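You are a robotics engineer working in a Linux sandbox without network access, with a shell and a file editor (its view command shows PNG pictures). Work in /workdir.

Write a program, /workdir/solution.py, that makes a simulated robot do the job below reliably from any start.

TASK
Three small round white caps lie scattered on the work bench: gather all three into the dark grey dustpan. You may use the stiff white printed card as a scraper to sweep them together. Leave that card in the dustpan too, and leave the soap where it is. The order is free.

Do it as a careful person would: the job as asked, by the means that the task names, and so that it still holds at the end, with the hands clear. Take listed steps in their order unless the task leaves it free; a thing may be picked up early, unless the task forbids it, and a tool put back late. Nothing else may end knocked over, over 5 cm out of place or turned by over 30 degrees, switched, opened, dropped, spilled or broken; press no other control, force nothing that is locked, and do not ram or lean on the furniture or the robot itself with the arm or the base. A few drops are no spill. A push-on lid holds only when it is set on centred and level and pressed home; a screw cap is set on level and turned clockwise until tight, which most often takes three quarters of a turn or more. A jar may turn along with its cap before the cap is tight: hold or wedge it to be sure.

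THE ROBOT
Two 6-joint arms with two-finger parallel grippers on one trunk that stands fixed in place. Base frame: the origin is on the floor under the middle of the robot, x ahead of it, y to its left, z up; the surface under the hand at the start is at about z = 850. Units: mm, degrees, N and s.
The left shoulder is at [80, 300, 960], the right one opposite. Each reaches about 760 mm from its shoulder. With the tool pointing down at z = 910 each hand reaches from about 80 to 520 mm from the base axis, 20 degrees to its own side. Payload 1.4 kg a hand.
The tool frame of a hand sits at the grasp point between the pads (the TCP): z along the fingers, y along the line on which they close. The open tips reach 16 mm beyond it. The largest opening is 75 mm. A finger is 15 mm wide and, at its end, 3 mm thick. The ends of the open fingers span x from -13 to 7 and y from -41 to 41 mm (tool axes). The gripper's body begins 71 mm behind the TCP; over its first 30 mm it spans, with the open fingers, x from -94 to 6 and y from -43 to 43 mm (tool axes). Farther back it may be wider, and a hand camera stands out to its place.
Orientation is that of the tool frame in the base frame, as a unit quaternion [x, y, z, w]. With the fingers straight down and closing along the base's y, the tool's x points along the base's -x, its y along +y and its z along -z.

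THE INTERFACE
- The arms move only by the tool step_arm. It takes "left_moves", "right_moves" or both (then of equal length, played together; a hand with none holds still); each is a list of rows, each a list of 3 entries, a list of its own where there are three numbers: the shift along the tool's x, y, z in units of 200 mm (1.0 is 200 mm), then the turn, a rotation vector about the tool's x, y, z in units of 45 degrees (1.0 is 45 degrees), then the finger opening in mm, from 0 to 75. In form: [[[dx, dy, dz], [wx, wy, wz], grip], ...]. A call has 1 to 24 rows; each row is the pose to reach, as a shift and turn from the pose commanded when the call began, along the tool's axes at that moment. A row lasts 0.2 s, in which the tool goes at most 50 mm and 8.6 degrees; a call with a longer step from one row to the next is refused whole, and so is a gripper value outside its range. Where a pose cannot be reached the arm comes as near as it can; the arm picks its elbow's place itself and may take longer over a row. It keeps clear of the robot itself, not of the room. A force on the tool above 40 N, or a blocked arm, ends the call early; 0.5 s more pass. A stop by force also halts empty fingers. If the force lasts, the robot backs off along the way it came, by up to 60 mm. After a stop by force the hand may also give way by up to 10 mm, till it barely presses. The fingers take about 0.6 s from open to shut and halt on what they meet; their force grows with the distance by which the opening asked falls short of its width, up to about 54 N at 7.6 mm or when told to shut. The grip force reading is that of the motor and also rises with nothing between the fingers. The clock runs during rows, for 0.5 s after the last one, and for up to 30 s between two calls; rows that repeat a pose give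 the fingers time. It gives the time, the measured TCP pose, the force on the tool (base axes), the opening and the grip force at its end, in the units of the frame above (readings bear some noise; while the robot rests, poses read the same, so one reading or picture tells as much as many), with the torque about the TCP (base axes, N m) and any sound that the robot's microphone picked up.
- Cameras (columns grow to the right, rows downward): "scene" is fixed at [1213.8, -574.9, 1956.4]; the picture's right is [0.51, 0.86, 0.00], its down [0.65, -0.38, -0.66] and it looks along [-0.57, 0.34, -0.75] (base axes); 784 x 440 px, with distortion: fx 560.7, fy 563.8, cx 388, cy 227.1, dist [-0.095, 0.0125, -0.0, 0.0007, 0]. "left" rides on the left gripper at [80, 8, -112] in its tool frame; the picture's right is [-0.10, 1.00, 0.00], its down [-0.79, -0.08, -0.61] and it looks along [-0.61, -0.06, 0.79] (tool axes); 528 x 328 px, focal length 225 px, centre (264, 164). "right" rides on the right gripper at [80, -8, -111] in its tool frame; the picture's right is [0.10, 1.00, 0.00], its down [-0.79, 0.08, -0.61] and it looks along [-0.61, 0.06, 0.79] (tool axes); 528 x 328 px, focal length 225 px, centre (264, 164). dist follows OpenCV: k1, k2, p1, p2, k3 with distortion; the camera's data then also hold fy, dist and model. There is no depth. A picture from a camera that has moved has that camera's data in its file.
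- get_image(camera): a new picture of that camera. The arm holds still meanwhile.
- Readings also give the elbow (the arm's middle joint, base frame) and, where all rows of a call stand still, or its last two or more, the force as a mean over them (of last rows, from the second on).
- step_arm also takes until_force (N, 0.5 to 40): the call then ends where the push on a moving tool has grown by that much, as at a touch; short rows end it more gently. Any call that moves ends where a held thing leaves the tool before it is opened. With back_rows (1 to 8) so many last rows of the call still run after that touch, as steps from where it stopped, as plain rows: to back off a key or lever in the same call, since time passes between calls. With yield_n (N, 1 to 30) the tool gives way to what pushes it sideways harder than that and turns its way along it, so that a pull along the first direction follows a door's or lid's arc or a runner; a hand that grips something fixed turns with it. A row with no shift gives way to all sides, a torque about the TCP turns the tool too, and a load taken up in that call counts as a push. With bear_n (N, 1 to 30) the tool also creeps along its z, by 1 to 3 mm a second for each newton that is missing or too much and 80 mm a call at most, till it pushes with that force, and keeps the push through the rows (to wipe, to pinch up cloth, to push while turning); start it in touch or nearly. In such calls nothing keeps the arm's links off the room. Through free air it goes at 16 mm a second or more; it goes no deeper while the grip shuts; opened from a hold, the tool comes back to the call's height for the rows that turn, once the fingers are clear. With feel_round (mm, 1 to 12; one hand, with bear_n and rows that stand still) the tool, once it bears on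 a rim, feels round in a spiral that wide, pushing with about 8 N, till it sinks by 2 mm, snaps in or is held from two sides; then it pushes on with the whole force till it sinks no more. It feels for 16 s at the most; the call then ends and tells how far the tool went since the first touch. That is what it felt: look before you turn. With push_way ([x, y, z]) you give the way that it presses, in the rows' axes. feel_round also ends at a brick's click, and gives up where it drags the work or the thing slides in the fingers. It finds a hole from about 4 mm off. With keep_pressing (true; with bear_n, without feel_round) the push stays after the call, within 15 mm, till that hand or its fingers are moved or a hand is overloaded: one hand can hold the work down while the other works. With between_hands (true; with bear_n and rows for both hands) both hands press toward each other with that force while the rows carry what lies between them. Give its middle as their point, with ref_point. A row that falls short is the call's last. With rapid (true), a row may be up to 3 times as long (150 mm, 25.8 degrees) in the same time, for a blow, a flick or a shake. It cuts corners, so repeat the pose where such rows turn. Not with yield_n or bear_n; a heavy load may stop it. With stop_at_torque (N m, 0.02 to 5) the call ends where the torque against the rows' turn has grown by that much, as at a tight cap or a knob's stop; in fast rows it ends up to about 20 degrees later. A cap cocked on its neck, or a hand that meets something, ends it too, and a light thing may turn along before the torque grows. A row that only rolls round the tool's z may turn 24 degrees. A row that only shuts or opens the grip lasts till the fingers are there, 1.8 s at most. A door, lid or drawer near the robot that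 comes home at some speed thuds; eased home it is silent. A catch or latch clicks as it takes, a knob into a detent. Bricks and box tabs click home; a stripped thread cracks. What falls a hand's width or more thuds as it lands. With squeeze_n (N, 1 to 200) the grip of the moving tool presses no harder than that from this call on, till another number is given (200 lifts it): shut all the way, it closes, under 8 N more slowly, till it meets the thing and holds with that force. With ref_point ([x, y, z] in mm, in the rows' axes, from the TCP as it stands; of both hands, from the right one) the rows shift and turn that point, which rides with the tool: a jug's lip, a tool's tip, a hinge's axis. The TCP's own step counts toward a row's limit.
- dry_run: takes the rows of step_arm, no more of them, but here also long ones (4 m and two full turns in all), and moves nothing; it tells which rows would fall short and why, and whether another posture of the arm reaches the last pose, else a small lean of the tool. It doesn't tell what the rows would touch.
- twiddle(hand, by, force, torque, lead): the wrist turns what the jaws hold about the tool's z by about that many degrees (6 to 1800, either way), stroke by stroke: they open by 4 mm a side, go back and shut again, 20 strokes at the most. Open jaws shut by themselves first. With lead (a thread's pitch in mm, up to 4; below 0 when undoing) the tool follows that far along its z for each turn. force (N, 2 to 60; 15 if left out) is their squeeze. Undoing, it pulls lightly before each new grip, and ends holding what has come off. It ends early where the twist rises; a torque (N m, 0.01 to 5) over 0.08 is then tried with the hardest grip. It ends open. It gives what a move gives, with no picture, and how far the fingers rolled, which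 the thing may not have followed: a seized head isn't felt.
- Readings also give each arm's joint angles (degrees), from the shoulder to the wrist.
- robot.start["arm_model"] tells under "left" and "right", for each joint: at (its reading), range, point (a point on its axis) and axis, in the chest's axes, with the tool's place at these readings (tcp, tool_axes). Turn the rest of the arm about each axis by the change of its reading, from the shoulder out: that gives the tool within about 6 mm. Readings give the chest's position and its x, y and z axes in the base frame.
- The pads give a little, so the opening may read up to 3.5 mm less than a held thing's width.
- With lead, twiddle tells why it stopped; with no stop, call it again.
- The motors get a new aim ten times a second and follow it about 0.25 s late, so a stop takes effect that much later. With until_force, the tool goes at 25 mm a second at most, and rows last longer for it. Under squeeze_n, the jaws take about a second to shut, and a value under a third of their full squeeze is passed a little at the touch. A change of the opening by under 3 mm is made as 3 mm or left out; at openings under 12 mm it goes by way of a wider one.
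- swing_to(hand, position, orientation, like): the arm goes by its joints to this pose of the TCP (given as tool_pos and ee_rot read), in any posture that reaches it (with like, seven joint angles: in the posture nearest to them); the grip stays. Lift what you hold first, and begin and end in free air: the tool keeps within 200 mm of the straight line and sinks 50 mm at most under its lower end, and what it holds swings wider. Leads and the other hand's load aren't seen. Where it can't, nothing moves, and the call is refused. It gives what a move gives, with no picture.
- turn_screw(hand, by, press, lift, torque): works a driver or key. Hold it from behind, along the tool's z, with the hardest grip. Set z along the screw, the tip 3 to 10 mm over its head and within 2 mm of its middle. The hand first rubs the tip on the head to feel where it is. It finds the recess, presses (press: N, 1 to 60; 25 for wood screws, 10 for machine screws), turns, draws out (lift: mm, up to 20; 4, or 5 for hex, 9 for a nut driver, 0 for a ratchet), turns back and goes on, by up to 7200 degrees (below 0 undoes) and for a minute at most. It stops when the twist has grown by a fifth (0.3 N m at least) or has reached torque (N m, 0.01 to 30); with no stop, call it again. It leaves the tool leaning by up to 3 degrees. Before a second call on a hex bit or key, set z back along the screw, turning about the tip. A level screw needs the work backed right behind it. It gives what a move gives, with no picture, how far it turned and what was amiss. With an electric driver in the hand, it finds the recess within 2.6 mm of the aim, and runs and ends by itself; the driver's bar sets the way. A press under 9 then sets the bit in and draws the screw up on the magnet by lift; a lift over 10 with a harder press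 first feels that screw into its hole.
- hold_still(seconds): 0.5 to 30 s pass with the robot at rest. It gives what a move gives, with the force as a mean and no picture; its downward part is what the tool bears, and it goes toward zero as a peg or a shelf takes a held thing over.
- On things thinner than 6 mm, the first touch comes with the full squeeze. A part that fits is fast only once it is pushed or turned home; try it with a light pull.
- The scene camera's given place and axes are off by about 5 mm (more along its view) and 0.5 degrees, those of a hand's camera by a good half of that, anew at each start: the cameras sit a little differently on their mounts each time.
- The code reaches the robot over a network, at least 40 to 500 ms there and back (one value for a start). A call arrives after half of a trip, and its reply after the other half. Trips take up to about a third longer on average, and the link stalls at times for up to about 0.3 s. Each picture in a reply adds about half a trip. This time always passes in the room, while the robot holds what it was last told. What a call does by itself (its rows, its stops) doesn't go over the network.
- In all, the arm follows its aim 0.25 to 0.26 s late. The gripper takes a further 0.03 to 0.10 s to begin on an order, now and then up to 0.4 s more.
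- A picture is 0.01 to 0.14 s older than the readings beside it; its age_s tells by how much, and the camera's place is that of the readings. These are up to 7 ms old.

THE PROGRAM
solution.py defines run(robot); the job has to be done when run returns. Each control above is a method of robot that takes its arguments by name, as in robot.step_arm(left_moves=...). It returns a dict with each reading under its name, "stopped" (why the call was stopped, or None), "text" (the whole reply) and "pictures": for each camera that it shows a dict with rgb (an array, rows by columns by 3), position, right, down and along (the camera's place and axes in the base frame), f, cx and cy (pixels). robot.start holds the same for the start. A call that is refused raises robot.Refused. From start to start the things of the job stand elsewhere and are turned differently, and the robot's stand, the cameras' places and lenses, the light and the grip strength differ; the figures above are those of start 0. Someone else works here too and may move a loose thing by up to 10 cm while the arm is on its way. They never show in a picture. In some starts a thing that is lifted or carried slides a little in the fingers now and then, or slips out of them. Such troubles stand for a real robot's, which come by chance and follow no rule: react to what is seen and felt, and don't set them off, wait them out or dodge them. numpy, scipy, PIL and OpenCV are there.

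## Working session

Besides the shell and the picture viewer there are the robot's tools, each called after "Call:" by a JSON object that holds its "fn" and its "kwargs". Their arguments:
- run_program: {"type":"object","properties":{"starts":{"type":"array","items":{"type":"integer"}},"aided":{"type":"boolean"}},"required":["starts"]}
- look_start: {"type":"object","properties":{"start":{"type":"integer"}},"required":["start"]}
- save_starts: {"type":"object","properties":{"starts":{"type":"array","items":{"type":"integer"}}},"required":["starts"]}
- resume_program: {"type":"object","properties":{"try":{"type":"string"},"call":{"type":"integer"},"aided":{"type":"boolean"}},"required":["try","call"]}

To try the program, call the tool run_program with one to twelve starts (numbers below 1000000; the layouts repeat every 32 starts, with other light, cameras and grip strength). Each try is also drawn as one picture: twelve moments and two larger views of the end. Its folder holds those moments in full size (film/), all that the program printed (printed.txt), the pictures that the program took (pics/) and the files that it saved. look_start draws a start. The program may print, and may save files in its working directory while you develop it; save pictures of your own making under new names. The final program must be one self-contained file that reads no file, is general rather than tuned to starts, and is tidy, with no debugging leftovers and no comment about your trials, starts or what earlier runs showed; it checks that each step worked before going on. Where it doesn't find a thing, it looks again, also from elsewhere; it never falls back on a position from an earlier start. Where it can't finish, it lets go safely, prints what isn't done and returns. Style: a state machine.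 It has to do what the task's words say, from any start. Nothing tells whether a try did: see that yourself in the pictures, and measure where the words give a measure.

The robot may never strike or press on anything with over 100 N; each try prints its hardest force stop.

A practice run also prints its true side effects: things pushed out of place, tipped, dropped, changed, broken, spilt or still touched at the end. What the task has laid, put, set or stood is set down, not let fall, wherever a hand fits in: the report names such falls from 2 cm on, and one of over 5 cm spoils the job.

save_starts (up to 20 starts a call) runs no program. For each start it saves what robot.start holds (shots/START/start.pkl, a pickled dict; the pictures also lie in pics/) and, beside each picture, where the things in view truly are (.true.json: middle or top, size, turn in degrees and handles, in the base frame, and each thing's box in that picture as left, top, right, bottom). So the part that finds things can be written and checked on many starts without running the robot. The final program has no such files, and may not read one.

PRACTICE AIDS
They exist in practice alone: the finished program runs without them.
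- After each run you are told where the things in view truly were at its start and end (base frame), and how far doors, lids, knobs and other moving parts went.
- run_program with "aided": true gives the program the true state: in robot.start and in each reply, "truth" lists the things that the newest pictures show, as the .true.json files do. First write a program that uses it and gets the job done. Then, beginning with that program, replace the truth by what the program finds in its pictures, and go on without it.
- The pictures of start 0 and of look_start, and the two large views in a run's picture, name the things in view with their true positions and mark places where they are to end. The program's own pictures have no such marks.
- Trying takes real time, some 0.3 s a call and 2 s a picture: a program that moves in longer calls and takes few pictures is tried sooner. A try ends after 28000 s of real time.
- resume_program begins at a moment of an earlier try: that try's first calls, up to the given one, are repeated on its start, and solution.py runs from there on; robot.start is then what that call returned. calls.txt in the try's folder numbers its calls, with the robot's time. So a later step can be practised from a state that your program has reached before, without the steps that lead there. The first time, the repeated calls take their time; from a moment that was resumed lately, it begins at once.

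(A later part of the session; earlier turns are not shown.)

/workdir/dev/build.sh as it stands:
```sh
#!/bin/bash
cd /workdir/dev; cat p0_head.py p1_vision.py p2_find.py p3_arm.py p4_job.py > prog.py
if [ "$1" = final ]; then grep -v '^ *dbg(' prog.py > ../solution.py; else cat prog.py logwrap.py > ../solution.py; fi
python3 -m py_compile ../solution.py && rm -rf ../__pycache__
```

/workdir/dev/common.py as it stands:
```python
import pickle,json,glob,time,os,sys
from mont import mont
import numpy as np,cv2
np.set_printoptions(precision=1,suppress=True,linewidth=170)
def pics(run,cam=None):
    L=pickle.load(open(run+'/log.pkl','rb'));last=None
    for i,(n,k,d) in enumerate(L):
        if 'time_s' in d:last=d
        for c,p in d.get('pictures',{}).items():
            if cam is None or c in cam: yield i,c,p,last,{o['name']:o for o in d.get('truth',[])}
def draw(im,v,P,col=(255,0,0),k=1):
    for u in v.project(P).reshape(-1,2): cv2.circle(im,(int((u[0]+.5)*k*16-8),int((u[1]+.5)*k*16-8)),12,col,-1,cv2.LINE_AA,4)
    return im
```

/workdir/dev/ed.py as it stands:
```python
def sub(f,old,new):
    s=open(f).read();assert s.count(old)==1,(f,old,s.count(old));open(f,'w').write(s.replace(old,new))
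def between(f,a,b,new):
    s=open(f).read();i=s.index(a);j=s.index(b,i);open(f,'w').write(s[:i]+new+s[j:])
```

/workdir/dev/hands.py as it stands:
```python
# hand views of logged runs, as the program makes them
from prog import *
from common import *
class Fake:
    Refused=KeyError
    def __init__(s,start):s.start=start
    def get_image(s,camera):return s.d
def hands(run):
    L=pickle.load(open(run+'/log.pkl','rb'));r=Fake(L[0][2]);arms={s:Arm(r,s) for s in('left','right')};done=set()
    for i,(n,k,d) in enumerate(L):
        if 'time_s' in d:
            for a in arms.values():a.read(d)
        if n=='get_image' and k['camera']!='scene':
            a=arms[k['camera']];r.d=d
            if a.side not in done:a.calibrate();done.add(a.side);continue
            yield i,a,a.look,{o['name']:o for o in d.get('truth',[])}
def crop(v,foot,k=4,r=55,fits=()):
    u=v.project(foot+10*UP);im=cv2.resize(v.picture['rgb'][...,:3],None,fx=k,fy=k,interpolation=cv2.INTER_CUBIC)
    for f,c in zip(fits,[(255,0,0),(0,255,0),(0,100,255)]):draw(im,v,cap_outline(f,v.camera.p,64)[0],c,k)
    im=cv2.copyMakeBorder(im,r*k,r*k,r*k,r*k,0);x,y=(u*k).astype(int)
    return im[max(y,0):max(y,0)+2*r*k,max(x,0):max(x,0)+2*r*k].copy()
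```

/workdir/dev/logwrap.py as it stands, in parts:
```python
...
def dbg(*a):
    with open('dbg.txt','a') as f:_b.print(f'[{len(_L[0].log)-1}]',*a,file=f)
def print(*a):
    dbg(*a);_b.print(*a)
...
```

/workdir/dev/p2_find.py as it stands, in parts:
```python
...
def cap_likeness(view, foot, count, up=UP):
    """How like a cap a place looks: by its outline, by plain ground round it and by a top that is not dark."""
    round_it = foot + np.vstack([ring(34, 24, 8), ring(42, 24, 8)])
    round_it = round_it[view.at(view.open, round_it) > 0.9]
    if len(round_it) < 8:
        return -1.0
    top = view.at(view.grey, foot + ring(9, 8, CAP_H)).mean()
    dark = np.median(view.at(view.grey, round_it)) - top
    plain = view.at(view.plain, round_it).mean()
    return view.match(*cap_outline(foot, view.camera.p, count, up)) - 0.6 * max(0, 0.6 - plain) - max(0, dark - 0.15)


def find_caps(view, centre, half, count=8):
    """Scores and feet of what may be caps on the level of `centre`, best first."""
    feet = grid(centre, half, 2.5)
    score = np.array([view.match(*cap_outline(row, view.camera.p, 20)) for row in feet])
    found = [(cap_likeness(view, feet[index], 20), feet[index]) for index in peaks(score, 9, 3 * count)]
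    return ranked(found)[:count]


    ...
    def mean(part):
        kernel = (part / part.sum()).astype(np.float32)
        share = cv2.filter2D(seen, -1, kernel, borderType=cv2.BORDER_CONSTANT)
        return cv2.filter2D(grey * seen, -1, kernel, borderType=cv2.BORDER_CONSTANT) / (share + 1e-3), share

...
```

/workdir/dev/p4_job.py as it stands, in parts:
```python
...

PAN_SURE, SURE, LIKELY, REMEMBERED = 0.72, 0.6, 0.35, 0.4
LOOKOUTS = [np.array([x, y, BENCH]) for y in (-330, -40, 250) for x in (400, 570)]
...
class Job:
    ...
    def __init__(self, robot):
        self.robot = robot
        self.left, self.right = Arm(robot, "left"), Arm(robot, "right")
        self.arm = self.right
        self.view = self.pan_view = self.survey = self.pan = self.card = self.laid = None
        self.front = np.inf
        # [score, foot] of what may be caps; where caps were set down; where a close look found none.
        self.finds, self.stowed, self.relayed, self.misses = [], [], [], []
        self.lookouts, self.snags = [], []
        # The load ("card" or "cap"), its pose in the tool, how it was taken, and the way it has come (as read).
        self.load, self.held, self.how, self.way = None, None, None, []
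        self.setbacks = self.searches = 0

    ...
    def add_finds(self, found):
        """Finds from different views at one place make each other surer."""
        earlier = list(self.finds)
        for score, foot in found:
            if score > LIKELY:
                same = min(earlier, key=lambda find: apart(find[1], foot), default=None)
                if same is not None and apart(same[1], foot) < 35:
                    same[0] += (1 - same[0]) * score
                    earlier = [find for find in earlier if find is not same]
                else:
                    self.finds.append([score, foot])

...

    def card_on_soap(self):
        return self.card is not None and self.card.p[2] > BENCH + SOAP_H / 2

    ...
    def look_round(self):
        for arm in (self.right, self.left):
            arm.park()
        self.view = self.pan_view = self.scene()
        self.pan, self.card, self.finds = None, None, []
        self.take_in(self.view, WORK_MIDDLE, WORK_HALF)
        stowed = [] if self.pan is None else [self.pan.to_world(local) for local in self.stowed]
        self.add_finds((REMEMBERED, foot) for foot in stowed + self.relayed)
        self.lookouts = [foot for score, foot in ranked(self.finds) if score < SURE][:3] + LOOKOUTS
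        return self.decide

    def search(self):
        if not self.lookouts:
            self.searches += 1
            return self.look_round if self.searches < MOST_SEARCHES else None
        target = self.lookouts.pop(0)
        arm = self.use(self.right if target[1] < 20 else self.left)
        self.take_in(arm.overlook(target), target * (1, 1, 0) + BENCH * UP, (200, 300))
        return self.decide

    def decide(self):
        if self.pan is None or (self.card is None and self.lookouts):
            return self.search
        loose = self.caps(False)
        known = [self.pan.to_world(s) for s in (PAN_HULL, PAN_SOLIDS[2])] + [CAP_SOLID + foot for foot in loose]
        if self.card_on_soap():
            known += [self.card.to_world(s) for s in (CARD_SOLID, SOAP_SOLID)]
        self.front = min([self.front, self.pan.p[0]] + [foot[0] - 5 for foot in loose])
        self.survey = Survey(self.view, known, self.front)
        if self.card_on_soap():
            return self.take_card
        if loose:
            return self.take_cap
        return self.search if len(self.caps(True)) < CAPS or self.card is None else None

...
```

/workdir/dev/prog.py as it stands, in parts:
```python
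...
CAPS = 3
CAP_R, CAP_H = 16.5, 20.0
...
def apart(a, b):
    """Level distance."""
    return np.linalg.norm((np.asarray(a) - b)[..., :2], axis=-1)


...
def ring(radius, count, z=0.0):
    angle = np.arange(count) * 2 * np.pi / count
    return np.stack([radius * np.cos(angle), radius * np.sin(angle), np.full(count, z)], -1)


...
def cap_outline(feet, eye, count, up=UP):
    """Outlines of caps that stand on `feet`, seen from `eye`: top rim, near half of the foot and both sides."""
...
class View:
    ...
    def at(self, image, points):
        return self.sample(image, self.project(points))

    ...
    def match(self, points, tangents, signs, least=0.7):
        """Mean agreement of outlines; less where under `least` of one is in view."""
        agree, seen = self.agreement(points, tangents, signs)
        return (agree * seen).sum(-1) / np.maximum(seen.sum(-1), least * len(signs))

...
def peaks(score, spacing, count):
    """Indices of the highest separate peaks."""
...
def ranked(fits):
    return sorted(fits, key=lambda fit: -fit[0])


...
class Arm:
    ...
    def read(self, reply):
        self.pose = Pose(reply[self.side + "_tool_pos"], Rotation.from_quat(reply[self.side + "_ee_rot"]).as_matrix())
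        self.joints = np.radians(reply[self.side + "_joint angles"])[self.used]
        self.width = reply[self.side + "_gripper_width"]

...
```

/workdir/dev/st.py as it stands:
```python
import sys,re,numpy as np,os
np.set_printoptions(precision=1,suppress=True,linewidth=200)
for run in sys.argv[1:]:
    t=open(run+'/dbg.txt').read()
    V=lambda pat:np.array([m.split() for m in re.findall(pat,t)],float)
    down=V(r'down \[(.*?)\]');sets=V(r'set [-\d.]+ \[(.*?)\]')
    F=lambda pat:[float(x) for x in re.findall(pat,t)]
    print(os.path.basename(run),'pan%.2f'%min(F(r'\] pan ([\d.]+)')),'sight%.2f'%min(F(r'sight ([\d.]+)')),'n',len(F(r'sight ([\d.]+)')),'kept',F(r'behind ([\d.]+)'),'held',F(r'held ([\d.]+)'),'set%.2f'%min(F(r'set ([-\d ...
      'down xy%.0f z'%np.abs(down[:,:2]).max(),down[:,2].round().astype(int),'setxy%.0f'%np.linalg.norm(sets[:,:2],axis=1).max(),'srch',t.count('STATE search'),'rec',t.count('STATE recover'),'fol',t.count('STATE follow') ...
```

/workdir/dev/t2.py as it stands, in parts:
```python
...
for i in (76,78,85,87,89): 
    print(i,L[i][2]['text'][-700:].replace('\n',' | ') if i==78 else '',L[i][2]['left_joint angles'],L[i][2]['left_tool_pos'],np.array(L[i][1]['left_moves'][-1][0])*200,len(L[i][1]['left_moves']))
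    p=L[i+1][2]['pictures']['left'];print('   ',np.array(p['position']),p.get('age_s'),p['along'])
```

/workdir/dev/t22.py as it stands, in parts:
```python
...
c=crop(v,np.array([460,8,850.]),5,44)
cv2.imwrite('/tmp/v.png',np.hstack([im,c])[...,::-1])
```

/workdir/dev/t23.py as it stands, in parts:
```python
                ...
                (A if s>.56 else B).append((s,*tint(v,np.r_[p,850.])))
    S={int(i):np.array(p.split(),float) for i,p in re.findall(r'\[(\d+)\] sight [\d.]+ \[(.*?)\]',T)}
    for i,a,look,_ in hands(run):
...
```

```bash
cd /workdir/dev; python3 - <<'EOF'
from ed import *
sub('p2_find.py','''    """How like a cap a place looks: by its outline, by plain ground round it and by a top that is not dark."""''',
'''    """How like a cap a place looks: by its outline, plain ground round it, and a top neither dark nor coloured."""''')
sub('p2_find.py','''    top = view.at(view.grey, foot + ring(9, 8, CAP_H)).mean()
    dark = np.median(view.at(view.grey, round_it)) - top
    plain = view.at(view.plain, round_it).mean()
    return view.match(*cap_outline(foot, view.camera.p, count, up)) - 0.6 * max(0, 0.6 - plain) - max(0, dark - 0.15)
''','''    top = view.at(view.colour, foot + ring(9, 8, CAP_H)).mean(0) - np.median(view.at(view.colour, round_it), 0)
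    plain = view.at(view.plain, round_it).mean()
    faults = 0.6 * (0.6 - plain), -top.mean() - 0.15, 1.5 * (np.linalg.norm(top - top.mean()) - 0.18)
    return view.match(*cap_outline(foot, view.camera.p, count, up)) - np.maximum(faults, 0).sum()
''')
sub('p2_find.py','''    found = [(cap_likeness(view, feet[index], 20), feet[index]) for index in peaks(score, 9, 3 * count)]
    return ranked(found)[:count]
''','''    found = ranked((cap_likeness(view, feet[index], 20), feet[index]) for index in peaks(score, 9, 3 * count))
    return [find for i, find in enumerate(found) if all(apart(find[1], foot) > 27 for _, foot in found[:i])][:count]
''')
f='p4_job.py'
sub(f,'PAN_SURE, SURE, LIKELY, REMEMBERED = 0.72, 0.6, 0.35, 0.4','PAN_SURE, SURE, REMEMBERED, LIKELY, CHANCE = 0.72, 0.6, 0.58, 0.35, 0.3')
sub(f,'same[0] += (1 - same[0]) * score','same[0] += (1 - same[0]) * (score - CHANCE) / (1 - CHANCE)')
sub(f,'''        self.lookouts, self.snags = [], []
''','''        # Places that a hand has looked at from above; tool poses at which something went wrong.
        self.looked, self.snags = [], []
''')
sub(f,'''    def card_on_soap(self):''','''    def lookouts(self):
        """Places that are still to be looked at from above: doubtful finds first."""
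        doubts = [foot for score, foot in ranked(self.finds)[:CAPS + 1] if score < SURE]
        return [place for place in doubts + LOOKOUTS if all(apart(place, other) > 35 for other in self.looked)]

    def card_on_soap(self):''')
sub(f,'''self.pan, self.card, self.finds = None, None, []''','''self.pan, self.card, self.finds, self.looked = None, None, [], []''')
sub(f,'''        self.lookouts = [foot for score, foot in ranked(self.finds) if score < SURE][:3] + LOOKOUTS
''','')
sub(f,'''        if not self.lookouts:
''','''        if not self.lookouts():
''')
sub(f,'''        target = self.lookouts.pop(0)
''','''        target = self.lookouts()[0]
        self.looked.append(target)
''')
sub(f,'(self.card is None and self.lookouts)','(self.card is None and self.lookouts())')
EOF
./build.sh; awk 'length>120{print FILENAME":"FNR": "length": "$0}' p[0-4]_*.py | grep -v "dbg("; grep -n "lookouts\|looked" p4_job.py; cat faults.py fb.sh
```

```text
26:        # Places that a hand has looked at from above; tool poses at which something went wrong.
27:        self.looked, self.snags = [], []
97:    def lookouts(self):
98:        """Places that are still to be looked at from above: doubtful finds first."""
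100:        return [place for place in doubts + LOOKOUTS if all(apart(place, other) > 35 for other in self.looked)]
216:        self.pan, self.card, self.finds, self.looked = None, None, [], []
223:        if not self.lookouts():
226:        target = self.lookouts()[0]
227:        self.looked.append(target)
233:        if self.pan is None or (self.card is None and self.lookouts()):

# ---- dev only: emulated troubles
import random as _rnd
FAULTS=__FAULTS__
_carry=Job.carry;_n={'cap':0,'card':0}
def carry(self,route):
    _n[self.load]+=1
    f=FAULTS.get((self.load,_n[self.load]))
    if f is None:return _carry(self,route)
    if f=='pan':
        _carry(self,route)
        true=self.pan;self.pan=true@Pose([-30,55,0],yawed(8));ch=self.pan@true.inverse()
        self.finds=[[s,ch.to_world(p) if in_pan(true,p) else p] for s,p in self.finds]
        if self.card is not None and in_pan(true,self.card.p):self.card=ch@self.card
        def once(view):
            del self.pan_has_moved;return True
        self.pan_has_moved=once;dbg('FAULT pan');return
    arm=self.arm;route=[p.shifted(arm.offset) for p in route]
    self.way+=trace([arm.aim]+route,25)
    arm.move(route[0],step=12)
    path=trace([arm.aim]+route[1:],25);k=max(1,int(f*len(path)))
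    arm.play([(p,0) for p in path[:k-1]]+[(path[k-1],46)]*3+[(path[k-1],0)]*4)
    dbg('FAULT slip',self.load,arm.pose.p)
    raise Interrupted('emulated slip')
Job.carry=carry
#!/bin/bash
cd /workdir/dev; ./build.sh; sed "s/__FAULTS__/$1/" faults.py >> ../solution.py
```

Call:
{"fn": "run_program", "kwargs": {"starts": [77,64,90,91,92,93,94,95,96,97,98,99]}}

```text
start 77: the program ran to its end; ended at 225 s after 137 calls; force stops 0; side effects: none; picture: runs/022_start77/film.png
truly, at the start (base frame, mm): lime shampoo cap middle [460.0, 70.0, 860.0], turned 90.0 degrees; dustpan middle [508.0, -245.0, 882.0], turned -87.0 degrees; gummy bottle cap middle [610.0, 220.0, 860.0], turned 90.0 degrees; musk shampoo cap middle [480.0, 190.0, 860.0], turned 90.0 degrees; shelf care card middle [600.0, 80.0, 914.0], turned 90.0 degrees; shea soap box middle [600.0, 80.0, 882.0], turned 90.0 degrees; dusty rose soap pack middle [780.0, 295.0, 879.0], turned 90.0 degrees; dusty lemon soap pack middle [790.0, 180.0, 878.0], turned 90.0 degrees; self-inking stamp middle [720.0, -420.0, 894.0], turned -90.0 degrees
truly, at the end (base frame, mm): lime shampoo cap middle [493.0, -310.0, 864.0], turned 45.0 degrees; dustpan middle [506.0, -245.0, 882.0], turned -87.0 degrees; gummy bottle cap middle [449.0, -271.0, 864.0], turned 79.0 degrees; musk shampoo cap middle [433.0, -321.0, 864.0], turned 26.0 degrees; shelf care card middle [561.0, -300.0, 854.0], turned 93.0 degrees
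truly, parts that move: scan key slides from 0 (shut) to 2 (open) mm: -0 at the start, -0 to -0 on the way, -0 at the end; stamp's sprung foot slides from 0 (shut) to 12 (open) mm: -0 at the start, -0 to -0 on the way, -0 at the end
Done: the three caps and the card lie in the dustpan.

start 64: the program ran to its end; ended at 200 s after 147 calls; force stops 0; side effects: none; picture: runs/022_start64/film.png
truly, at the start (base frame, mm): lime shampoo cap middle [410.0, 20.0, 860.0], turned 90.0 degrees; dustpan middle [474.0, -362.0, 882.0], turned 80.0 degrees; gummy bottle cap middle [560.0, 170.0, 860.0], turned 90.0 degrees; musk shampoo cap middle [430.0, 140.0, 860.0], turned 90.0 degrees; shelf care card middle [550.0, 30.0, 914.0], turned 90.0 degrees; shea soap box middle [550.0, 30.0, 882.0], turned 90.0 degrees; self-inking stamp middle [670.0, -470.0, 894.0], turned -90.0 degrees; stamp's sprung foot middle [670.0, -470.0, 869.0], slid to -0.0 (shut 0.0, open 12.0); dusty rose soap pack middle [730.0, 245.0, 879.0], turned 90.0 degrees; sticky herbal soap pack middle [730.0, -130.0, 878.0], turned 90.0 degrees; dusty lemon soap pack middle [740.0, 130.0, 878.0], turned 90.0 degrees; dusty aqua soap pack middle [720.0, 0.0, 878.0], turned 90.0 degrees
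truly, at the end (base frame, mm): lime shampoo cap middle [463.0, -279.0, 864.0], turned 48.0 degrees; dustpan middle [473.0, -359.0, 882.0], turned 79.0 degrees; gummy bottle cap middle [428.0, -313.0, 864.0], turned -116.0 degrees; musk shampoo cap middle [402.0, -271.0, 864.0], turned 32.0 degrees; shelf care card middle [534.0, -313.0, 854.0], turned 75.0 degrees
truly, parts that move: stamp's sprung foot slides from 0 (shut) to 12 (open) mm: -0 at the start, -0 to -0 on the way, -0 at the end; scan key slides from 0 (shut) to 2 (open) mm: -0 at the start, -0 to -0 on the way, -0 at the end; kitchen scale tare button slides from 0 (shut) to 2 (open) mm: -0 at the start, -0 to -0 on the way, -0 at the end
Done: the three caps and the card lie in the dustpan.

start 90: the program ran to its end; ended at 209 s after 138 calls; force stops 0; side effects: none; picture: runs/022_start90/film.png
truly, at the start (base frame, mm): lime shampoo cap middle [410.0, 70.0, 860.0], turned 90.0 degrees; dustpan middle [500.0, -258.0, 882.0], turned 90.0 degrees; gummy bottle cap middle [560.0, 220.0, 860.0], turned 90.0 degrees; musk shampoo cap middle [430.0, 190.0, 860.0], turned 90.0 degrees; shelf care card middle [550.0, 80.0, 914.0], turned 90.0 degrees; shea soap box middle [550.0, 80.0, 882.0], turned 90.0 degrees; self-inking stamp middle [670.0, -420.0, 894.0], turned -90.0 degrees; stamp's sprung foot middle [670.0, -420.0, 869.0], slid to -0.0 (shut 0.0, open 12.0); dusty rose soap pack middle [730.0, 295.0, 879.0], turned 90.0 degrees; dusty lemon soap pack middle [740.0, 180.0, 878.0], turned 90.0 degrees; sticky herbal soap pack middle [730.0, -80.0, 878.0], turned 90.0 degrees; dusty aqua soap pack middle [720.0, 50.0, 878.0], turned 90.0 degrees
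truly, at the end (base frame, mm): lime shampoo cap middle [483.0, -190.0, 864.0], turned 56.0 degrees; dustpan middle [499.0, -258.0, 882.0], turned 90.0 degrees; gummy bottle cap middle [450.0, -233.0, 864.0], turned -68.0 degrees; musk shampoo cap middle [412.0, -190.0, 864.0], turned 43.0 degrees; shelf care card middle [548.0, -202.0, 854.0], turned 90.0 degrees
truly, parts that move: stamp's sprung foot slides from 0 (shut) to 12 (open) mm: -0 at the start, -0 to -0 on the way, -0 at the end; scan key slides from 0 (shut) to 2 (open) mm: -0 at the start, -0 to -0 on the way, -0 at the end; kitchen scale tare button slides from 0 (shut) to 2 (open) mm: -0 at the start, -0 to -0 on the way, -0 at the end
Done: the three caps and the card lie in the dustpan.

start 91: the program ran to its end; ended at 218 s after 136 calls; force stops 0; side effects: none; picture: runs/022_start91/film.png
truly, at the start (base frame, mm): lime shampoo cap middle [460.0, 20.0, 860.0], turned 90.0 degrees; dustpan middle [521.0, -264.0, 882.0], turned 78.0 degrees; gummy bottle cap middle [610.0, 170.0, 860.0], turned 90.0 degrees; musk shampoo cap middle [480.0, 140.0, 860.0], turned 90.0 degrees; shelf care card middle [600.0, 30.0, 914.0], turned 90.0 degrees; shea soap box middle [600.0, 30.0, 882.0], turned 90.0 degrees; dusty rose soap pack middle [780.0, 245.0, 879.0], turned 90.0 degrees; dusty lemon soap pack middle [790.0, 130.0, 878.0], turned 90.0 degrees; self-inking stamp middle [720.0, -470.0, 894.0], turned -90.0 degrees; stamp's sprung foot middle [720.0, -470.0, 869.0], slid to -0.0 (shut 0.0, open 12.0)
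truly, at the end (base frame, mm): lime shampoo cap middle [513.0, -190.0, 864.0], turned 65.0 degrees; dustpan middle [521.0, -263.0, 882.0], turned 78.0 degrees; gummy bottle cap middle [493.0, -239.0, 864.0], turned 105.0 degrees; musk shampoo cap middle [450.0, -173.0, 864.0], turned 36.0 degrees; shelf care card middle [585.0, -219.0, 854.0], turned 77.0 degrees
truly, parts that move: stamp's sprung foot slides from 0 (shut) to 12 (open) mm: -0 at the start, -0 to -0 on the way, -0 at the end; scan key slides from 0 (shut) to 2 (open) mm: -0 at the start, -0 to -0 on the way, -0 at the end; kitchen scale tare button slides from 0 (shut) to 2 (open) mm: -0 at the start, -0 to -0 on the way, -0 at the end
Done: the three caps and the card lie in the dustpan.

start 92: the program ran to its end; ended at 192 s after 123 calls; force stops 0; side effects: none; picture: runs/022_start92/film.png
truly, at the start (base frame, mm): lime shampoo cap middle [410.0, 20.0, 860.0], turned 90.0 degrees; dustpan middle [499.0, -349.0, 882.0], turned 85.0 degrees; gummy bottle cap middle [560.0, 170.0, 860.0], turned 90.0 degrees; musk shampoo cap middle [430.0, 140.0, 860.0], turned 90.0 degrees; shelf care card middle [550.0, 30.0, 914.0], turned 90.0 degrees; shea soap box middle [550.0, 30.0, 882.0], turned 90.0 degrees; self-inking stamp middle [670.0, -470.0, 894.0], turned -90.0 degrees; stamp's sprung foot middle [670.0, -470.0, 869.0], slid to -0.0 (shut 0.0, open 12.0); dusty rose soap pack middle [730.0, 245.0, 879.0], turned 90.0 degrees; sticky herbal soap pack middle [730.0, -130.0, 878.0], turned 90.0 degrees; dusty lemon soap pack middle [740.0, 130.0, 878.0], turned 90.0 degrees; dusty aqua soap pack middle [720.0, 0.0, 878.0], turned 90.0 degrees
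truly, at the end (base frame, mm): lime shampoo cap middle [490.0, -286.0, 864.0], turned 50.0 degrees; dustpan middle [498.0, -349.0, 882.0], turned 85.0 degrees; gummy bottle cap middle [452.0, -326.0, 864.0], turned -78.0 degrees; musk shampoo cap middle [426.0, -280.0, 864.0], turned 44.0 degrees; shelf care card middle [556.0, -299.0, 854.0], turned 85.0 degrees
truly, parts that move: stamp's sprung foot slides from 0 (shut) to 12 (open) mm: -0 at the start, -0 to -0 on the way, -0 at the end; scan key slides from 0 (shut) to 2 (open) mm: -0 at the start, -0 to -0 on the way, -0 at the end; kitchen scale tare button slides from 0 (shut) to 2 (open) mm: -0 at the start, -0 to -0 on the way, -0 at the end; print key slides from 0 (shut) to 2 (open) mm: -0 at the start, -0 to -0 on the way, -0 at the end; top pedestal drawer slides from 0 (shut) to 455 (open) mm: 0 at the start, 0 to 0 on the way, 0 at the end
Done: the three caps and the card lie in the dustpan.

start 93: the program ran to its end; ended at 197 s after 133 calls; force stops 0; side effects: none; picture: runs/022_start93/film.png
truly, at the start (base frame, mm): lime shampoo cap middle [460.0, 20.0, 860.0], turned 90.0 degrees; dustpan middle [517.0, -254.0, 882.0], turned 85.0 degrees; gummy bottle cap middle [610.0, 170.0, 860.0], turned 90.0 degrees; musk shampoo cap middle [480.0, 140.0, 860.0], turned 90.0 degrees; shelf care card middle [600.0, 30.0, 914.0], turned 90.0 degrees; shea soap box middle [600.0, 30.0, 882.0], turned 90.0 degrees; dusty rose soap pack middle [780.0, 245.0, 879.0], turned 90.0 degrees; dusty lemon soap pack middle [790.0, 130.0, 878.0], turned 90.0 degrees; self-inking stamp middle [720.0, -470.0, 894.0], turned -90.0 degrees; stamp's sprung foot middle [720.0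, -470.0, 869.0], slid to -0.0 (shut 0.0, open 12.0)
truly, at the end (base frame, mm): lime shampoo cap middle [505.0, -183.0, 864.0], turned 66.0 degrees; dustpan middle [517.0, -254.0, 882.0], turned 85.0 degrees; gummy bottle cap middle [473.0, -236.0, 863.0], turned 107.0 degrees; musk shampoo cap middle [440.0, -175.0, 864.0], turned 31.0 degrees; shelf care card middle [575.0, -203.0, 854.0], turned 87.0 degrees
truly, parts that move: stamp's sprung foot slides from 0 (shut) to 12 (open) mm: -0 at the start, -0 to -0 on the way, -0 at the end
Done: the three caps and the card lie in the dustpan.

start 94: the program ran to its end; ended at 192 s after 134 calls; force stops 0; side effects: none; picture: runs/022_start94/film.png
truly, at the start (base frame, mm): lime shampoo cap middle [410.0, 70.0, 860.0], turned 90.0 degrees; dustpan middle [500.0, -255.0, 882.0], turned 90.0 degrees; gummy bottle cap middle [560.0, 220.0, 860.0], turned 90.0 degrees; musk shampoo cap middle [430.0, 190.0, 860.0], turned 90.0 degrees; shelf care card middle [550.0, 80.0, 914.0], turned 90.0 degrees; shea soap box middle [550.0, 80.0, 882.0], turned 90.0 degrees; self-inking stamp middle [670.0, -420.0, 894.0], turned -90.0 degrees; stamp's sprung foot middle [670.0, -420.0, 869.0], slid to -0.0 (shut 0.0, open 12.0); dusty rose soap pack middle [730.0, 295.0, 879.0], turned 90.0 degrees; dusty lemon soap pack middle [740.0, 180.0, 878.0], turned 90.0 degrees; sticky herbal soap pack middle [730.0, -80.0, 878.0], turned 90.0 degrees; dusty aqua soap pack middle [720.0, 50.0, 878.0], turned 90.0 degrees
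truly, at the end (base frame, mm): lime shampoo cap middle [477.0, -176.0, 864.0], turned 55.0 degrees; dustpan middle [501.0, -255.0, 882.0], turned 90.0 degrees; gummy bottle cap middle [464.0, -233.0, 864.0], turned 97.0 degrees; musk shampoo cap middle [412.0, -180.0, 864.0], turned 42.0 degrees; shelf care card middle [553.0, -200.0, 854.0], turned 91.0 degrees
truly, parts that move: stamp's sprung foot slides from 0 (shut) to 12 (open) mm: -0 at the start, -0 to -0 on the way, -0 at the end; scan key slides from 0 (shut) to 2 (open) mm: -0 at the start, -0 to -0 on the way, -0 at the end; kitchen scale tare button slides from 0 (shut) to 2 (open) mm: -0 at the start, -0 to -0 on the way, -0 at the end
Done: the three caps and the card lie in the dustpan.

start 95: the program ran to its end; ended at 159 s after 115 calls; force stops 0; side effects: none; picture: runs/022_start95/film.png
truly, at the start (base frame, mm): lime shampoo cap middle [460.0, -30.0, 860.0], turned 90.0 degrees; dustpan middle [517.0, -321.0, 882.0], turned 108.0 degrees; gummy bottle cap middle [610.0, 120.0, 860.0], turned 90.0 degrees; musk shampoo cap middle [480.0, 90.0, 860.0], turned 90.0 degrees; shelf care card middle [600.0, -20.0, 914.0], turned 90.0 degrees; shea soap box middle [600.0, -20.0, 882.0], turned 90.0 degrees; dusty rose soap pack middle [780.0, 195.0, 879.0], turned 90.0 degrees
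truly, at the end (base frame, mm): lime shampoo cap middle [477.0, -256.0, 864.0], turned 61.0 degrees; dustpan middle [517.0, -321.0, 882.0], turned 109.0 degrees; gummy bottle cap middle [494.0, -301.0, 864.0], turned 9.0 degrees; musk shampoo cap middle [432.0, -287.0, 864.0], turned 67.0 degrees; shelf care card middle [544.0, -248.0, 854.0], turned 107.0 degrees
truly, parts that move: stamp's sprung foot slides from 0 (shut) to 12 (open) mm: -0 at the start, -0 to -0 on the way, -0 at the end; scan key slides from 0 (shut) to 2 (open) mm: -0 at the start, -0 to -0 on the way, -0 at the end; kitchen scale tare button slides from 0 (shut) to 2 (open) mm: -0 at the start, -0 to -0 on the way, -0 at the end
Done: the three caps and the card lie in the dustpan.

start 96: the program ran to its end; ended at 276 s after 150 calls; force stops 0; side effects: none; picture: runs/022_start96/film.png
truly, at the start (base frame, mm): lime shampoo cap middle [410.0, 20.0, 860.0], turned 90.0 degrees; dustpan middle [474.0, -362.0, 882.0], turned 80.0 degrees; gummy bottle cap middle [560.0, 170.0, 860.0], turned 90.0 degrees; musk shampoo cap middle [430.0, 140.0, 860.0], turned 90.0 degrees; shelf care card middle [550.0, 30.0, 914.0], turned 90.0 degrees; shea soap box middle [550.0, 30.0, 882.0], turned 90.0 degrees; self-inking stamp middle [670.0, -470.0, 894.0], turned -90.0 degrees; stamp's sprung foot middle [670.0, -470.0, 869.0], slid to -0.0 (shut 0.0, open 12.0); dusty rose soap pack middle [730.0, 245.0, 879.0], turned 90.0 degrees; sticky herbal soap pack middle [730.0, -130.0, 878.0], turned 90.0 degrees; dusty lemon soap pack middle [740.0, 130.0, 878.0], turned 90.0 degrees; dusty aqua soap pack middle [720.0, 0.0, 878.0], turned 90.0 degrees
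truly, at the end (base frame, mm): lime shampoo cap middle [462.0, -277.0, 864.0], turned 49.0 degrees; dustpan middle [474.0, -362.0, 882.0], turned 80.0 degrees; gummy bottle cap middle [409.0, -312.0, 864.0], turned -95.0 degrees; musk shampoo cap middle [398.0, -268.0, 864.0], turned 36.0 degrees; shelf care card middle [534.0, -316.0, 854.0], turned 76.0 degrees
truly, parts that move: stamp's sprung foot slides from 0 (shut) to 12 (open) mm: -0 at the start, -0 to -0 on the way, -0 at the end; scan key slides from 0 (shut) to 2 (open) mm: -0 at the start, -0 to -0 on the way, -0 at the end; kitchen scale tare button slides from 0 (shut) to 2 (open) mm: -0 at the start, -0 to -0 on the way, -0 at the end
Done: the three caps and the card lie in the dustpan.

start 97: the program ran to its end; ended at 220 s after 145 calls; force stops 0; side effects: none; picture: runs/022_start97/film.png
truly, at the start (base frame, mm): lime shampoo cap middle [410.0, 70.0, 860.0], turned 90.0 degrees; dustpan middle [482.0, -209.0, 882.0], turned -80.0 degrees; gummy bottle cap middle [560.0, 220.0, 860.0], turned 90.0 degrees; musk shampoo cap middle [430.0, 190.0, 860.0], turned 90.0 degrees; shelf care card middle [550.0, 80.0, 914.0], turned 90.0 degrees; shea soap box middle [550.0, 80.0, 882.0], turned 90.0 degrees; self-inking stamp middle [670.0, -420.0, 894.0], turned -90.0 degrees; stamp's sprung foot middle [670.0, -420.0, 869.0], slid to -0.0 (shut 0.0, open 12.0); dusty rose soap pack middle [730.0, 295.0, 879.0], turned 90.0 degrees; dusty lemon soap pack middle [740.0, 180.0, 878.0], turned 90.0 degrees; sticky herbal soap pack middle [730.0, -80.0, 878.0], turned 90.0 degrees; dusty aqua soap pack middle [720.0, 50.0, 878.0], turned 90.0 degrees
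truly, at the end (base frame, mm): lime shampoo cap middle [478.0, -281.0, 864.0], turned 45.0 degrees; dustpan middle [480.0, -209.0, 882.0], turned -80.0 degrees; gummy bottle cap middle [417.0, -245.0, 864.0], turned 128.0 degrees; musk shampoo cap middle [411.0, -294.0, 864.0], turned 28.0 degrees; shelf care card middle [542.0, -257.0, 854.0], turned 99.0 degrees
truly, parts that move: stamp's sprung foot slides from 0 (shut) to 12 (open) mm: -0 at the start, -0 to -0 on the way, -0 at the end; scan key slides from 0 (shut) to 2 (open) mm: -0 at the start, -0 to -0 on the way, -0 at the end; kitchen scale tare button slides from 0 (shut) to 2 (open) mm: -0 at the start, -0 to -0 on the way, -0 at the end
Done: the three caps and the card lie in the dustpan.

start 98: the program ran to its end; ended at 213 s after 143 calls; force stops 0; side effects: none; picture: runs/022_start98/film.png
truly, at the start (base frame, mm): lime shampoo cap middle [410.0, 70.0, 860.0], turned 90.0 degrees; dustpan middle [486.0, -182.0, 882.0], turned 82.0 degrees; gummy bottle cap middle [560.0, 220.0, 860.0], turned 90.0 degrees; musk shampoo cap middle [430.0, 190.0, 860.0], turned 90.0 degrees; shelf care card middle [550.0, 80.0, 914.0], turned 90.0 degrees; shea soap box middle [550.0, 80.0, 882.0], turned 90.0 degrees; self-inking stamp middle [670.0, -420.0, 894.0], turned -90.0 degrees; stamp's sprung foot middle [670.0, -420.0, 869.0], slid to -0.0 (shut 0.0, open 12.0); dusty rose soap pack middle [730.0, 295.0, 879.0], turned 90.0 degrees; dusty lemon soap pack middle [740.0, 180.0, 878.0], turned 90.0 degrees; sticky herbal soap pack middle [730.0, -80.0, 878.0], turned 90.0 degrees; dusty aqua soap pack middle [720.0, 50.0, 878.0], turned 90.0 degrees
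truly, at the end (base frame, mm): lime shampoo cap middle [484.0, -111.0, 864.0], turned 68.0 degrees; dustpan middle [485.0, -180.0, 882.0], turned 82.0 degrees; gummy bottle cap middle [458.0, -164.0, 863.0], turned 60.0 degrees; musk shampoo cap middle [413.0, -98.0, 864.0], turned 36.0 degrees; shelf care card middle [545.0, -134.0, 854.0], turned 82.0 degrees
truly, parts that move: stamp's sprung foot slides from 0 (shut) to 12 (open) mm: -0 at the start, -0 to -0 on the way, -0 at the end; scan key slides from 0 (shut) to 2 (open) mm: -0 at the start, -0 to -0 on the way, -0 at the end
take_cap: the cap is not between the fingers
Done: the three caps and the card lie in the dustpan.

start 99: the program ran to its end; ended at 206 s after 133 calls; force stops 0; side effects: none; picture: runs/022_start99/film.png
truly, at the start (base frame, mm): lime shampoo cap middle [410.0, 70.0, 860.0], turned 90.0 degrees; dustpan middle [481.0, -204.0, 882.0], turned 77.0 degrees; gummy bottle cap middle [560.0, 220.0, 860.0], turned 90.0 degrees; musk shampoo cap middle [430.0, 190.0, 860.0], turned 90.0 degrees; shelf care card middle [550.0, 80.0, 914.0], turned 90.0 degrees; shea soap box middle [550.0, 80.0, 882.0], turned 90.0 degrees; dusty rose soap pack middle [730.0, 295.0, 879.0], turned 90.0 degrees; dusty lemon soap pack middle [740.0, 180.0, 878.0], turned 90.0 degrees; self-inking stamp middle [670.0, -420.0, 894.0], turned -90.0 degrees; stamp's sprung foot middle [670.0, -420.0, 869.0], slid to -0.0 (shut 0.0, open 12.0); dusty aqua soap pack middle [720.0, 50.0, 878.0], turned 90.0 degrees
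truly, at the end (base frame, mm): lime shampoo cap middle [475.0, -128.0, 864.0], turned 66.0 degrees; dustpan middle [481.0, -204.0, 882.0], turned 77.0 degrees; gummy bottle cap middle [408.0, -98.0, 864.0], turned -68.0 degrees; musk shampoo cap middle [431.0, -170.0, 864.0], turned 90.0 degrees; shelf care card middle [541.0, -157.0, 854.0], turned 78.0 degrees
truly, parts that move: stamp's sprung foot slides from 0 (shut) to 12 (open) mm: -0 at the start, -0 to -0 on the way, -0 at the end; scan key slides from 0 (shut) to 2 (open) mm: -0 at the start, -0 to -0 on the way, -0 at the end; kitchen scale tare button slides from 0 (shut) to 2 (open) mm: -0 at the start, -0 to -0 on the way, -0 at the end
Done: the three caps and the card lie in the dustpan.
```

```bash
cd /workdir/dev; grep -B9 -A22 "not between" ../runs/022_start98/dbg.txt | cut -c1-190; python3 st.py ../runs/022*
```

```text
[90] card again 0.90 [ 543.6 -136.4  852. ] 81.84984388215632
[90] caps [(0.92, [480.0, -115.0]), (0.83, [410.0, -100.0]), (0.65, [555.0, 220.0]), (0.34, [538.0, -88.0]), (0.34, [568.0, -180.0]), (0.33, [662.0, 50.0]), (0.33, [598.0, -88.0]), (0.32, [2
[90] STATE decide
[90] STATE take_cap
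[90] plan left [inf nan nan] [ 8.7 -9.2 20. ]
[93] sight 0.66 [573.4 216.9 827.1] err [-12.   -4.7 111. ]
[95] sight 0.74 [565.3 217.  842.1] err [-3.4 -3.2 34.1]
[97] sight 0.84 [565.7 217.5 842.6] err [2.4 0.3 1.8]
[98] width 0.0
[98] take_cap: the cap is not between the fingers
[98] STATE recover
[100] STATE look_round
[103] pan 1.01 [ 490.  -144.1  849.9] 82.52690913829842
[103] card again 0.91 [ 543.6 -136.4  852. ] 81.83084440221083
[103] caps [(0.92, [480.0, -115.0]), (0.82, [410.0, -100.0]), (0.63, [542.0, 212.0]), (0.34, [658.0, 110.0]), (0.34, [538.0, -88.0]), (0.33, [662.0, 50.0]), (0.33, [598.0, -88.0]), (0.33, [5
[103] STATE decide
[103] STATE take_cap
[103] plan left [inf nan nan] [ 9.7  9.7 20. ]
[106] sight 0.80 [555.1 215.9 833.4] err [-3.5  7.8 98.4]
[108] sight 0.84 [550.1 214.9 843.7] err [ 0.6  2.2 38.5]
[110] sight 0.87 [551.3 215.6 843.5] err [ 3.7 -0.3 -0.8]
[111] width 31.3
[111] STATE set_cap
[111] spot [406.  60. 850.] [191.5 109.8   0.1] -34.765723279255596 lift 26.0
[115] down [-0.   1.2  0.1] width 31.3
[118] set 0.70 [-3.7  1.9 -0.1] offset [ 8.8  3.1 -6.5]
[119] STATE look_round
[122] pan 1.01 [ 490.  -144.1  849.9] 82.49235957512876
[122] card again 0.90 [ 543.5 -136.4  852. ] 81.76805808360155
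[122] caps [(0.92, [480.0, -115.0]), (0.82, [410.0, -100.0]), (0.64, [408.0, 62.0]), (0.35, [568.0, -180.0]), (0.35, [538.0, -88.0]), (0.33, [450.0, -68.0]), (0.32, [662.0, 50.0]), (0.32, [6
[122] STATE decide
[122] STATE take_cap
022_start64 pan1.05 sight0.54 n 21 kept [0.18] held [0.96] set0.70 w 0.0 down xy2 z [ 2 -3  1 -3  0 -1] setxy14 srch 2 rec 0 fol 0
022_start77 pan0.98 sight0.59 n 20 kept [0.33] held [0.97] set0.64 w 0.0 down xy2 z [-1 -1  0 -3  1 -2] setxy10 srch 1 rec 0 fol 0
022_start90 pan1.06 sight0.59 n 22 kept [0.25] held [0.98] set0.68 w 0.0 down xy2 z [-3  4  0  1 -2 -1] setxy7 srch 0 rec 0 fol 0
022_start91 pan1.06 sight0.63 n 19 kept [0.04] held [0.88] set0.72 w 0.0 down xy2 z [-1 -2  0 -3 -1  2] setxy5 srch 0 rec 0 fol 0
022_start92 pan1.00 sight0.57 n 19 kept [0.13] held [0.97] set0.61 w 0.0 down xy2 z [-2 -2  1  1 -1] setxy6 srch 1 rec 0 fol 0
022_start93 pan1.00 sight0.61 n 18 kept [0.18] held [0.96] set0.76 w 0.0 down xy2 z [ 1  0  0  2  0 -3] setxy10 srch 1 rec 0 fol 0
022_start94 pan1.03 sight0.58 n 20 kept [0.03] held [0.97] set0.68 w 0.0 down xy2 z [ 2  6  2  2  2 -2] setxy9 srch 0 rec 0 fol 0
022_start95 pan1.02 sight0.68 n 15 kept [0.2] held [0.0] set0.68 w 0.0 down xy2 z [-2  2 -3  6 -3] setxy8 srch 1 rec 0 fol 0
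022_start96 pan0.98 sight0.57 n 22 kept [0.04] held [0.97] set0.78 w 0.0 down xy3 z [ 2 -1  1 -3  0 -3] setxy14 srch 1 rec 0 fol 0
022_start97 pan1.00 sight0.60 n 22 kept [0.14] held [0.97] set0.68 w 0.0 down xy1 z [-1 -3  1 -1  1 -3] setxy6 srch 1 rec 0 fol 0
022_start98 pan1.00 sight0.66 n 21 kept [0.44] held [0.99] set0.70 w 0.0 down xy1 z [-3  4  0 -3  0  0] setxy9 srch 0 rec 1 fol 0
022_start99 pan0.92 sight0.62 n 18 kept [0.0] held [0.95] set0.73 w 0.0 down xy2 z [ 1  1  0 -1 -1 -1] setxy9 srch 1 rec 0 fol 0
```

```bash
cd /workdir/dev; cat > t24.py <<'EOF'
from hands import *
import re
run='../runs/022_start98';T=open(run+'/dbg.txt').read();L=pickle.load(open(run+'/log.pkl','rb'))
S={int(i):np.array(p.split(),float) for i,p in re.findall(r'\[(\d+)\] sight [\d.]+ \[(.*?)\]',T)}
for i in list(range(92,100))+list(range(107,112)):
    n,k,d=L[i]
    if 'left_tool_pos' in d: print(i,n,d['left_tool_pos'],d['left_ft_force'],d['left_gripper_width'],d['left_gripper_force'],d['time_s'],d['text'][-100:].replace('\n',' ') if i==98 else '')
ims=[]
for i,a,look,_ in hands(run):
    if i in (93,95,97,106,108,110):
        v=look();ims.append(crop(v,S[i],3,75,[S[i]]))
cv2.imwrite('/tmp/v.png',np.vstack([np.hstack(ims[:3]),np.hstack(ims[3:])])[...,::-1])
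EOF
python3 t24.py
```

```text
92 step_arm [523.6, 229.8, 949.7] [12.4, -2.4, 3.1] 69.8 0.0 135.6 
94 step_arm [555.9, 221.1, 887.5] [0.9, -0.5, 2.1] 69.8 0.0 138.2 
96 step_arm [563.6, 217.3, 866.6] [-9.2, 2.0, 2.8] 69.8 0.0 140.6 
98 step_arm [574.6, 210.8, 864.8] [-1.7, 0.5, 3.1] 0.0 25.3 145.3  position: [-0.0, 0.1, 959.9] chest axes: [[1.0, 0.0, 0.0001], [0.0, 1.0, 0.0], [-0.0001, 0.0, 1.0]]
99 step_arm [578.2, 227.4, 867.0] [0.7, 2.3, 4.5] 49.6 0.1 147.0 
107 step_arm [539.6, 210.8, 896.9] [-0.4, -0.5, 1.0] 69.8 0.0 159.8 
109 step_arm [551.0, 215.9, 866.1] [-2.5, 0.4, 4.3] 69.8 0.1 162.1 
111 step_arm [554.0, 213.5, 865.3] [-0.7, -1.1, 2.9] 31.3 20.5 165.6 
```

View /tmp/v.png

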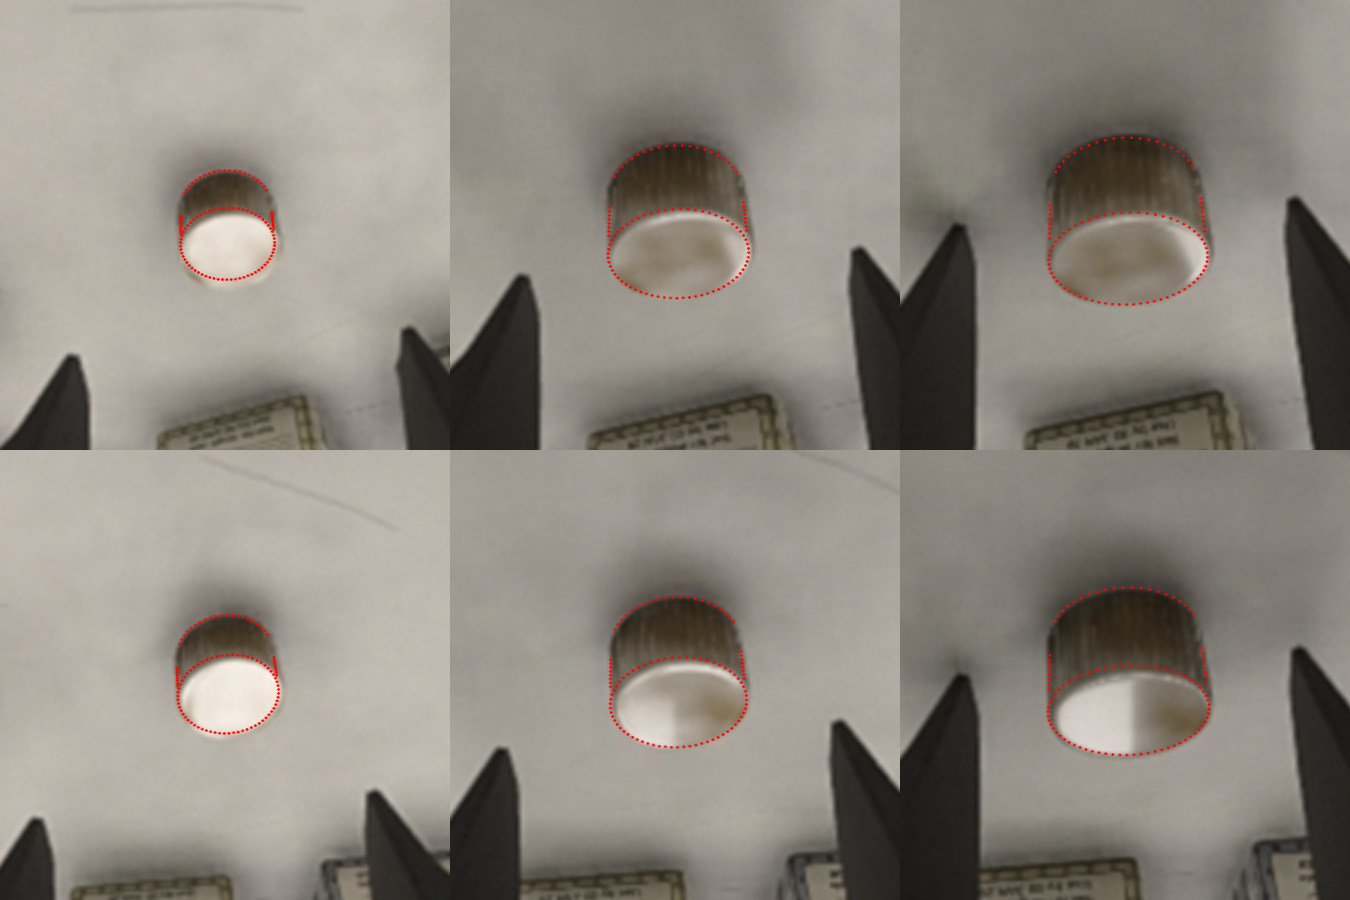

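```bash
cd /workdir/dev; cat > t25.py <<'EOF'
from hands import *
import re
R=[]
for run in sorted(sum((glob.glob('../runs/%s_*'%a) for a in sys.argv[1:]),[])):
    T=open(run+'/dbg.txt').read();L=pickle.load(open(run+'/log.pkl','rb'))
    for blk in T.split('STATE ')[1:]:
        m=re.search(r'\[(\d+)\] width ([\d.]+)',blk)
        if not blk.startswith('take_cap') or not m: continue
        i=int(m[1]);side=re.search(r'plan (\w+)',blk)[1]
        z=[float(x.split()[2]) for x in re.findall(r'sight [\d.]+ \[(.*?)\]',blk)]
        err=np.array(re.findall(r'err \[(.*?)\]',blk)[-1].split(),float)
        a,b=L[i-2][2],L[i][2];Rm=Rotation.from_quat(a[side+'_ee_rot']).as_matrix()
        d=(np.array(b[side+'_tool_pos'])-a[side+'_tool_pos'])@Rm
        R.append((*d,*err,(z[0]+z[1])/2-np.median(z[-3:]),z[1]-np.median(z[-3:]),len(z),float(m[2])))
        if abs(d[0])>4 or abs(err[0]-d[0])>5.5:print(run[-12:],side,d,err,np.array(z),a[side+'_ft_force'],m[2])
R=np.array(R);print(len(R))
for j,n in enumerate('dx dy dz ex ey ez mean12 second n w'.split()):print(n,np.percentile(R[:,j],[0,2,10,50,90,98,100]))
print('after',np.percentile(R[:,3]-R[:,0],[0,2,10,50,90,98,100]))
EOF
python3 t25.py 013 014 018 021 022
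```

```text
_start100001 left [-3.   1.2  0.5] [ 3.8 -1.   1.7] [858.9 856.9 855.2] [-6.2, 0.6, 0.3] 31.5
_start100007 left [-5.   2.1  2.6] [-1.5 -1.1 -0. ] [838.2 838.4 840.2 840.6] [-8.4, 0.8, 1.6] 31.4
/013_start21 right [-6.1  1.6  2.8] [-1.1 -1.8  0.9] [854.6 850.1 851.2 853.1 853.1] [-4.4, -6.5, 2.4] 31.3
_start100015 left [-3.8  0.1 -0.1] [4.2 1.6 1.6] [854.8 853.2 852.1] [-5.9, 3.3, -0.9] 31.5
_start100015 right [-4.4 -0.1  1.4] [ 1.6 -3.  -2.3] [857.3 857.7 857.5] [-3.9, -3.0, 0.1] 31.8
_start100017 right [-6.7 -2.   2.4] [ 0.9  1.9 -2.9] [843.4 849.5 841.4 849.7 849.7] [-6.5, -4.9, 1.1] 31.4
_start100018 left [-3.9  2.5  1.9] [ 2.8 -2.7 -1.3] [833.3 845.6 845.7] [-3.9, 0.0, 3.8] 31.1
_start100020 right [-2.4  0.2  0.4] [ 3.7  1.2 -0.3] [854.3 854.7 854.1] [-4.2, -3.1, 0.4] 31.7
_start100020 left [-3.4  0.4  0.6] [ 2.9  1.2 -0.2] [853.3 851.7 851.4] [-8.1, 1.9, -0.7] 31.5
/018_start53 right [-5.6 -0.5  2.8] [ 2.8 -1.2 -0.9] [854.9 854.8 852.7 851.1 853.7 853.3] [-5.3, -5.8, 1.5] 31.2
/018_start56 right [-5.2  5.1  2.9] [ 0.5 -1.5  1.8] [837.  841.7 845.7 845.5] [-6.7, -5.6, 4.7] 31.3
/018_start60 right [-4.1 -1.3  1.9] [-2.1  2.  -0.5] [840.5 841.  843.8 844.3] [-6.0, -5.7, 2.1] 31.5
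/018_start62 left [-5.1 -0.3  2.6] [-0.6 -1.  -0.2] [839.8 842.2 844.  842.3] [-6.0, 1.2, 1.7] 31.6
/021_start77 left [-4.2 -2.1  2.5] [ 0.7  2.1 -1.3] [835.3 840.  841.6 841.9] [-8.6, 0.7, 0.7] 31.2
/021_start84 left [-3.3  0.6  0.3] [4.1 1.4 0.3] [851.3 851.4 850.9] [-4.1, 2.9, 0.4] 31.6
/022_start77 right [-5.9 -0.7  2.5] [-3.1  0.4  0.6] [837.5 848.3 847.7 847.9] [1.7, 0.7, 3.2] 31.8
/022_start92 right [-4.  -1.3  1.6] [-2.4  0.4  0.2] [840.5 840.7 843.5 843.9] [-6.7, -3.7, 1.6] 31.5
/022_start94 right [-4.2  0.2  0.3] [ 2.1  0.4 -3. ] [850.7 854.5 856. ] [-5.2, -5.8, -0.1] 31.2
/022_start96 left [-6.  -1.6  3.5] [-2.  -2.6  1.5] [838.5 839.3 841.5 843.1] [-9.8, 1.9, 1.3] 32.0
/022_start98 left [-10.6  -4.6   5.6] [2.4 0.3 1.8] [827.1 842.1 842.6] [-9.2, 2.0, 2.8] 0.0
/022_start98 left [-2.1 -2.9  1.7] [ 3.7 -0.3 -0.8] [833.4 843.7 843.5] [-2.5, 0.4, 4.3] 31.3
247
dx [-10.6  -5.6  -3.5  -0.5   1.1   1.9   3.2]
dy [-5.8 -2.5 -1.4 -0.1  1.1  3.   5.1]
dz [-0.2  0.1  0.4  1.4  2.7  3.8  5.6]
ex [-4.4 -3.3 -2.2  0.3  2.8  3.8  4.2]
ey [-5.1 -4.3 -2.6  0.1  2.4  3.6  5. ]
ez [-3.2 -2.9 -1.6 -0.1  1.7  2.7  6.8]
mean12 [-7.6 -6.1 -4.  -0.6  0.4  1.6  3. ]
second [-7.1 -3.9 -1.6  0.   0.6  1.9  3. ]
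n [3. 3. 3. 3. 4. 5. 6.]
w [ 0.  31.2 31.5 31.7 32.  32.3 32.8]
after [-4.2 -3.3 -1.6  0.9  4.6  6.9 13. ]
```

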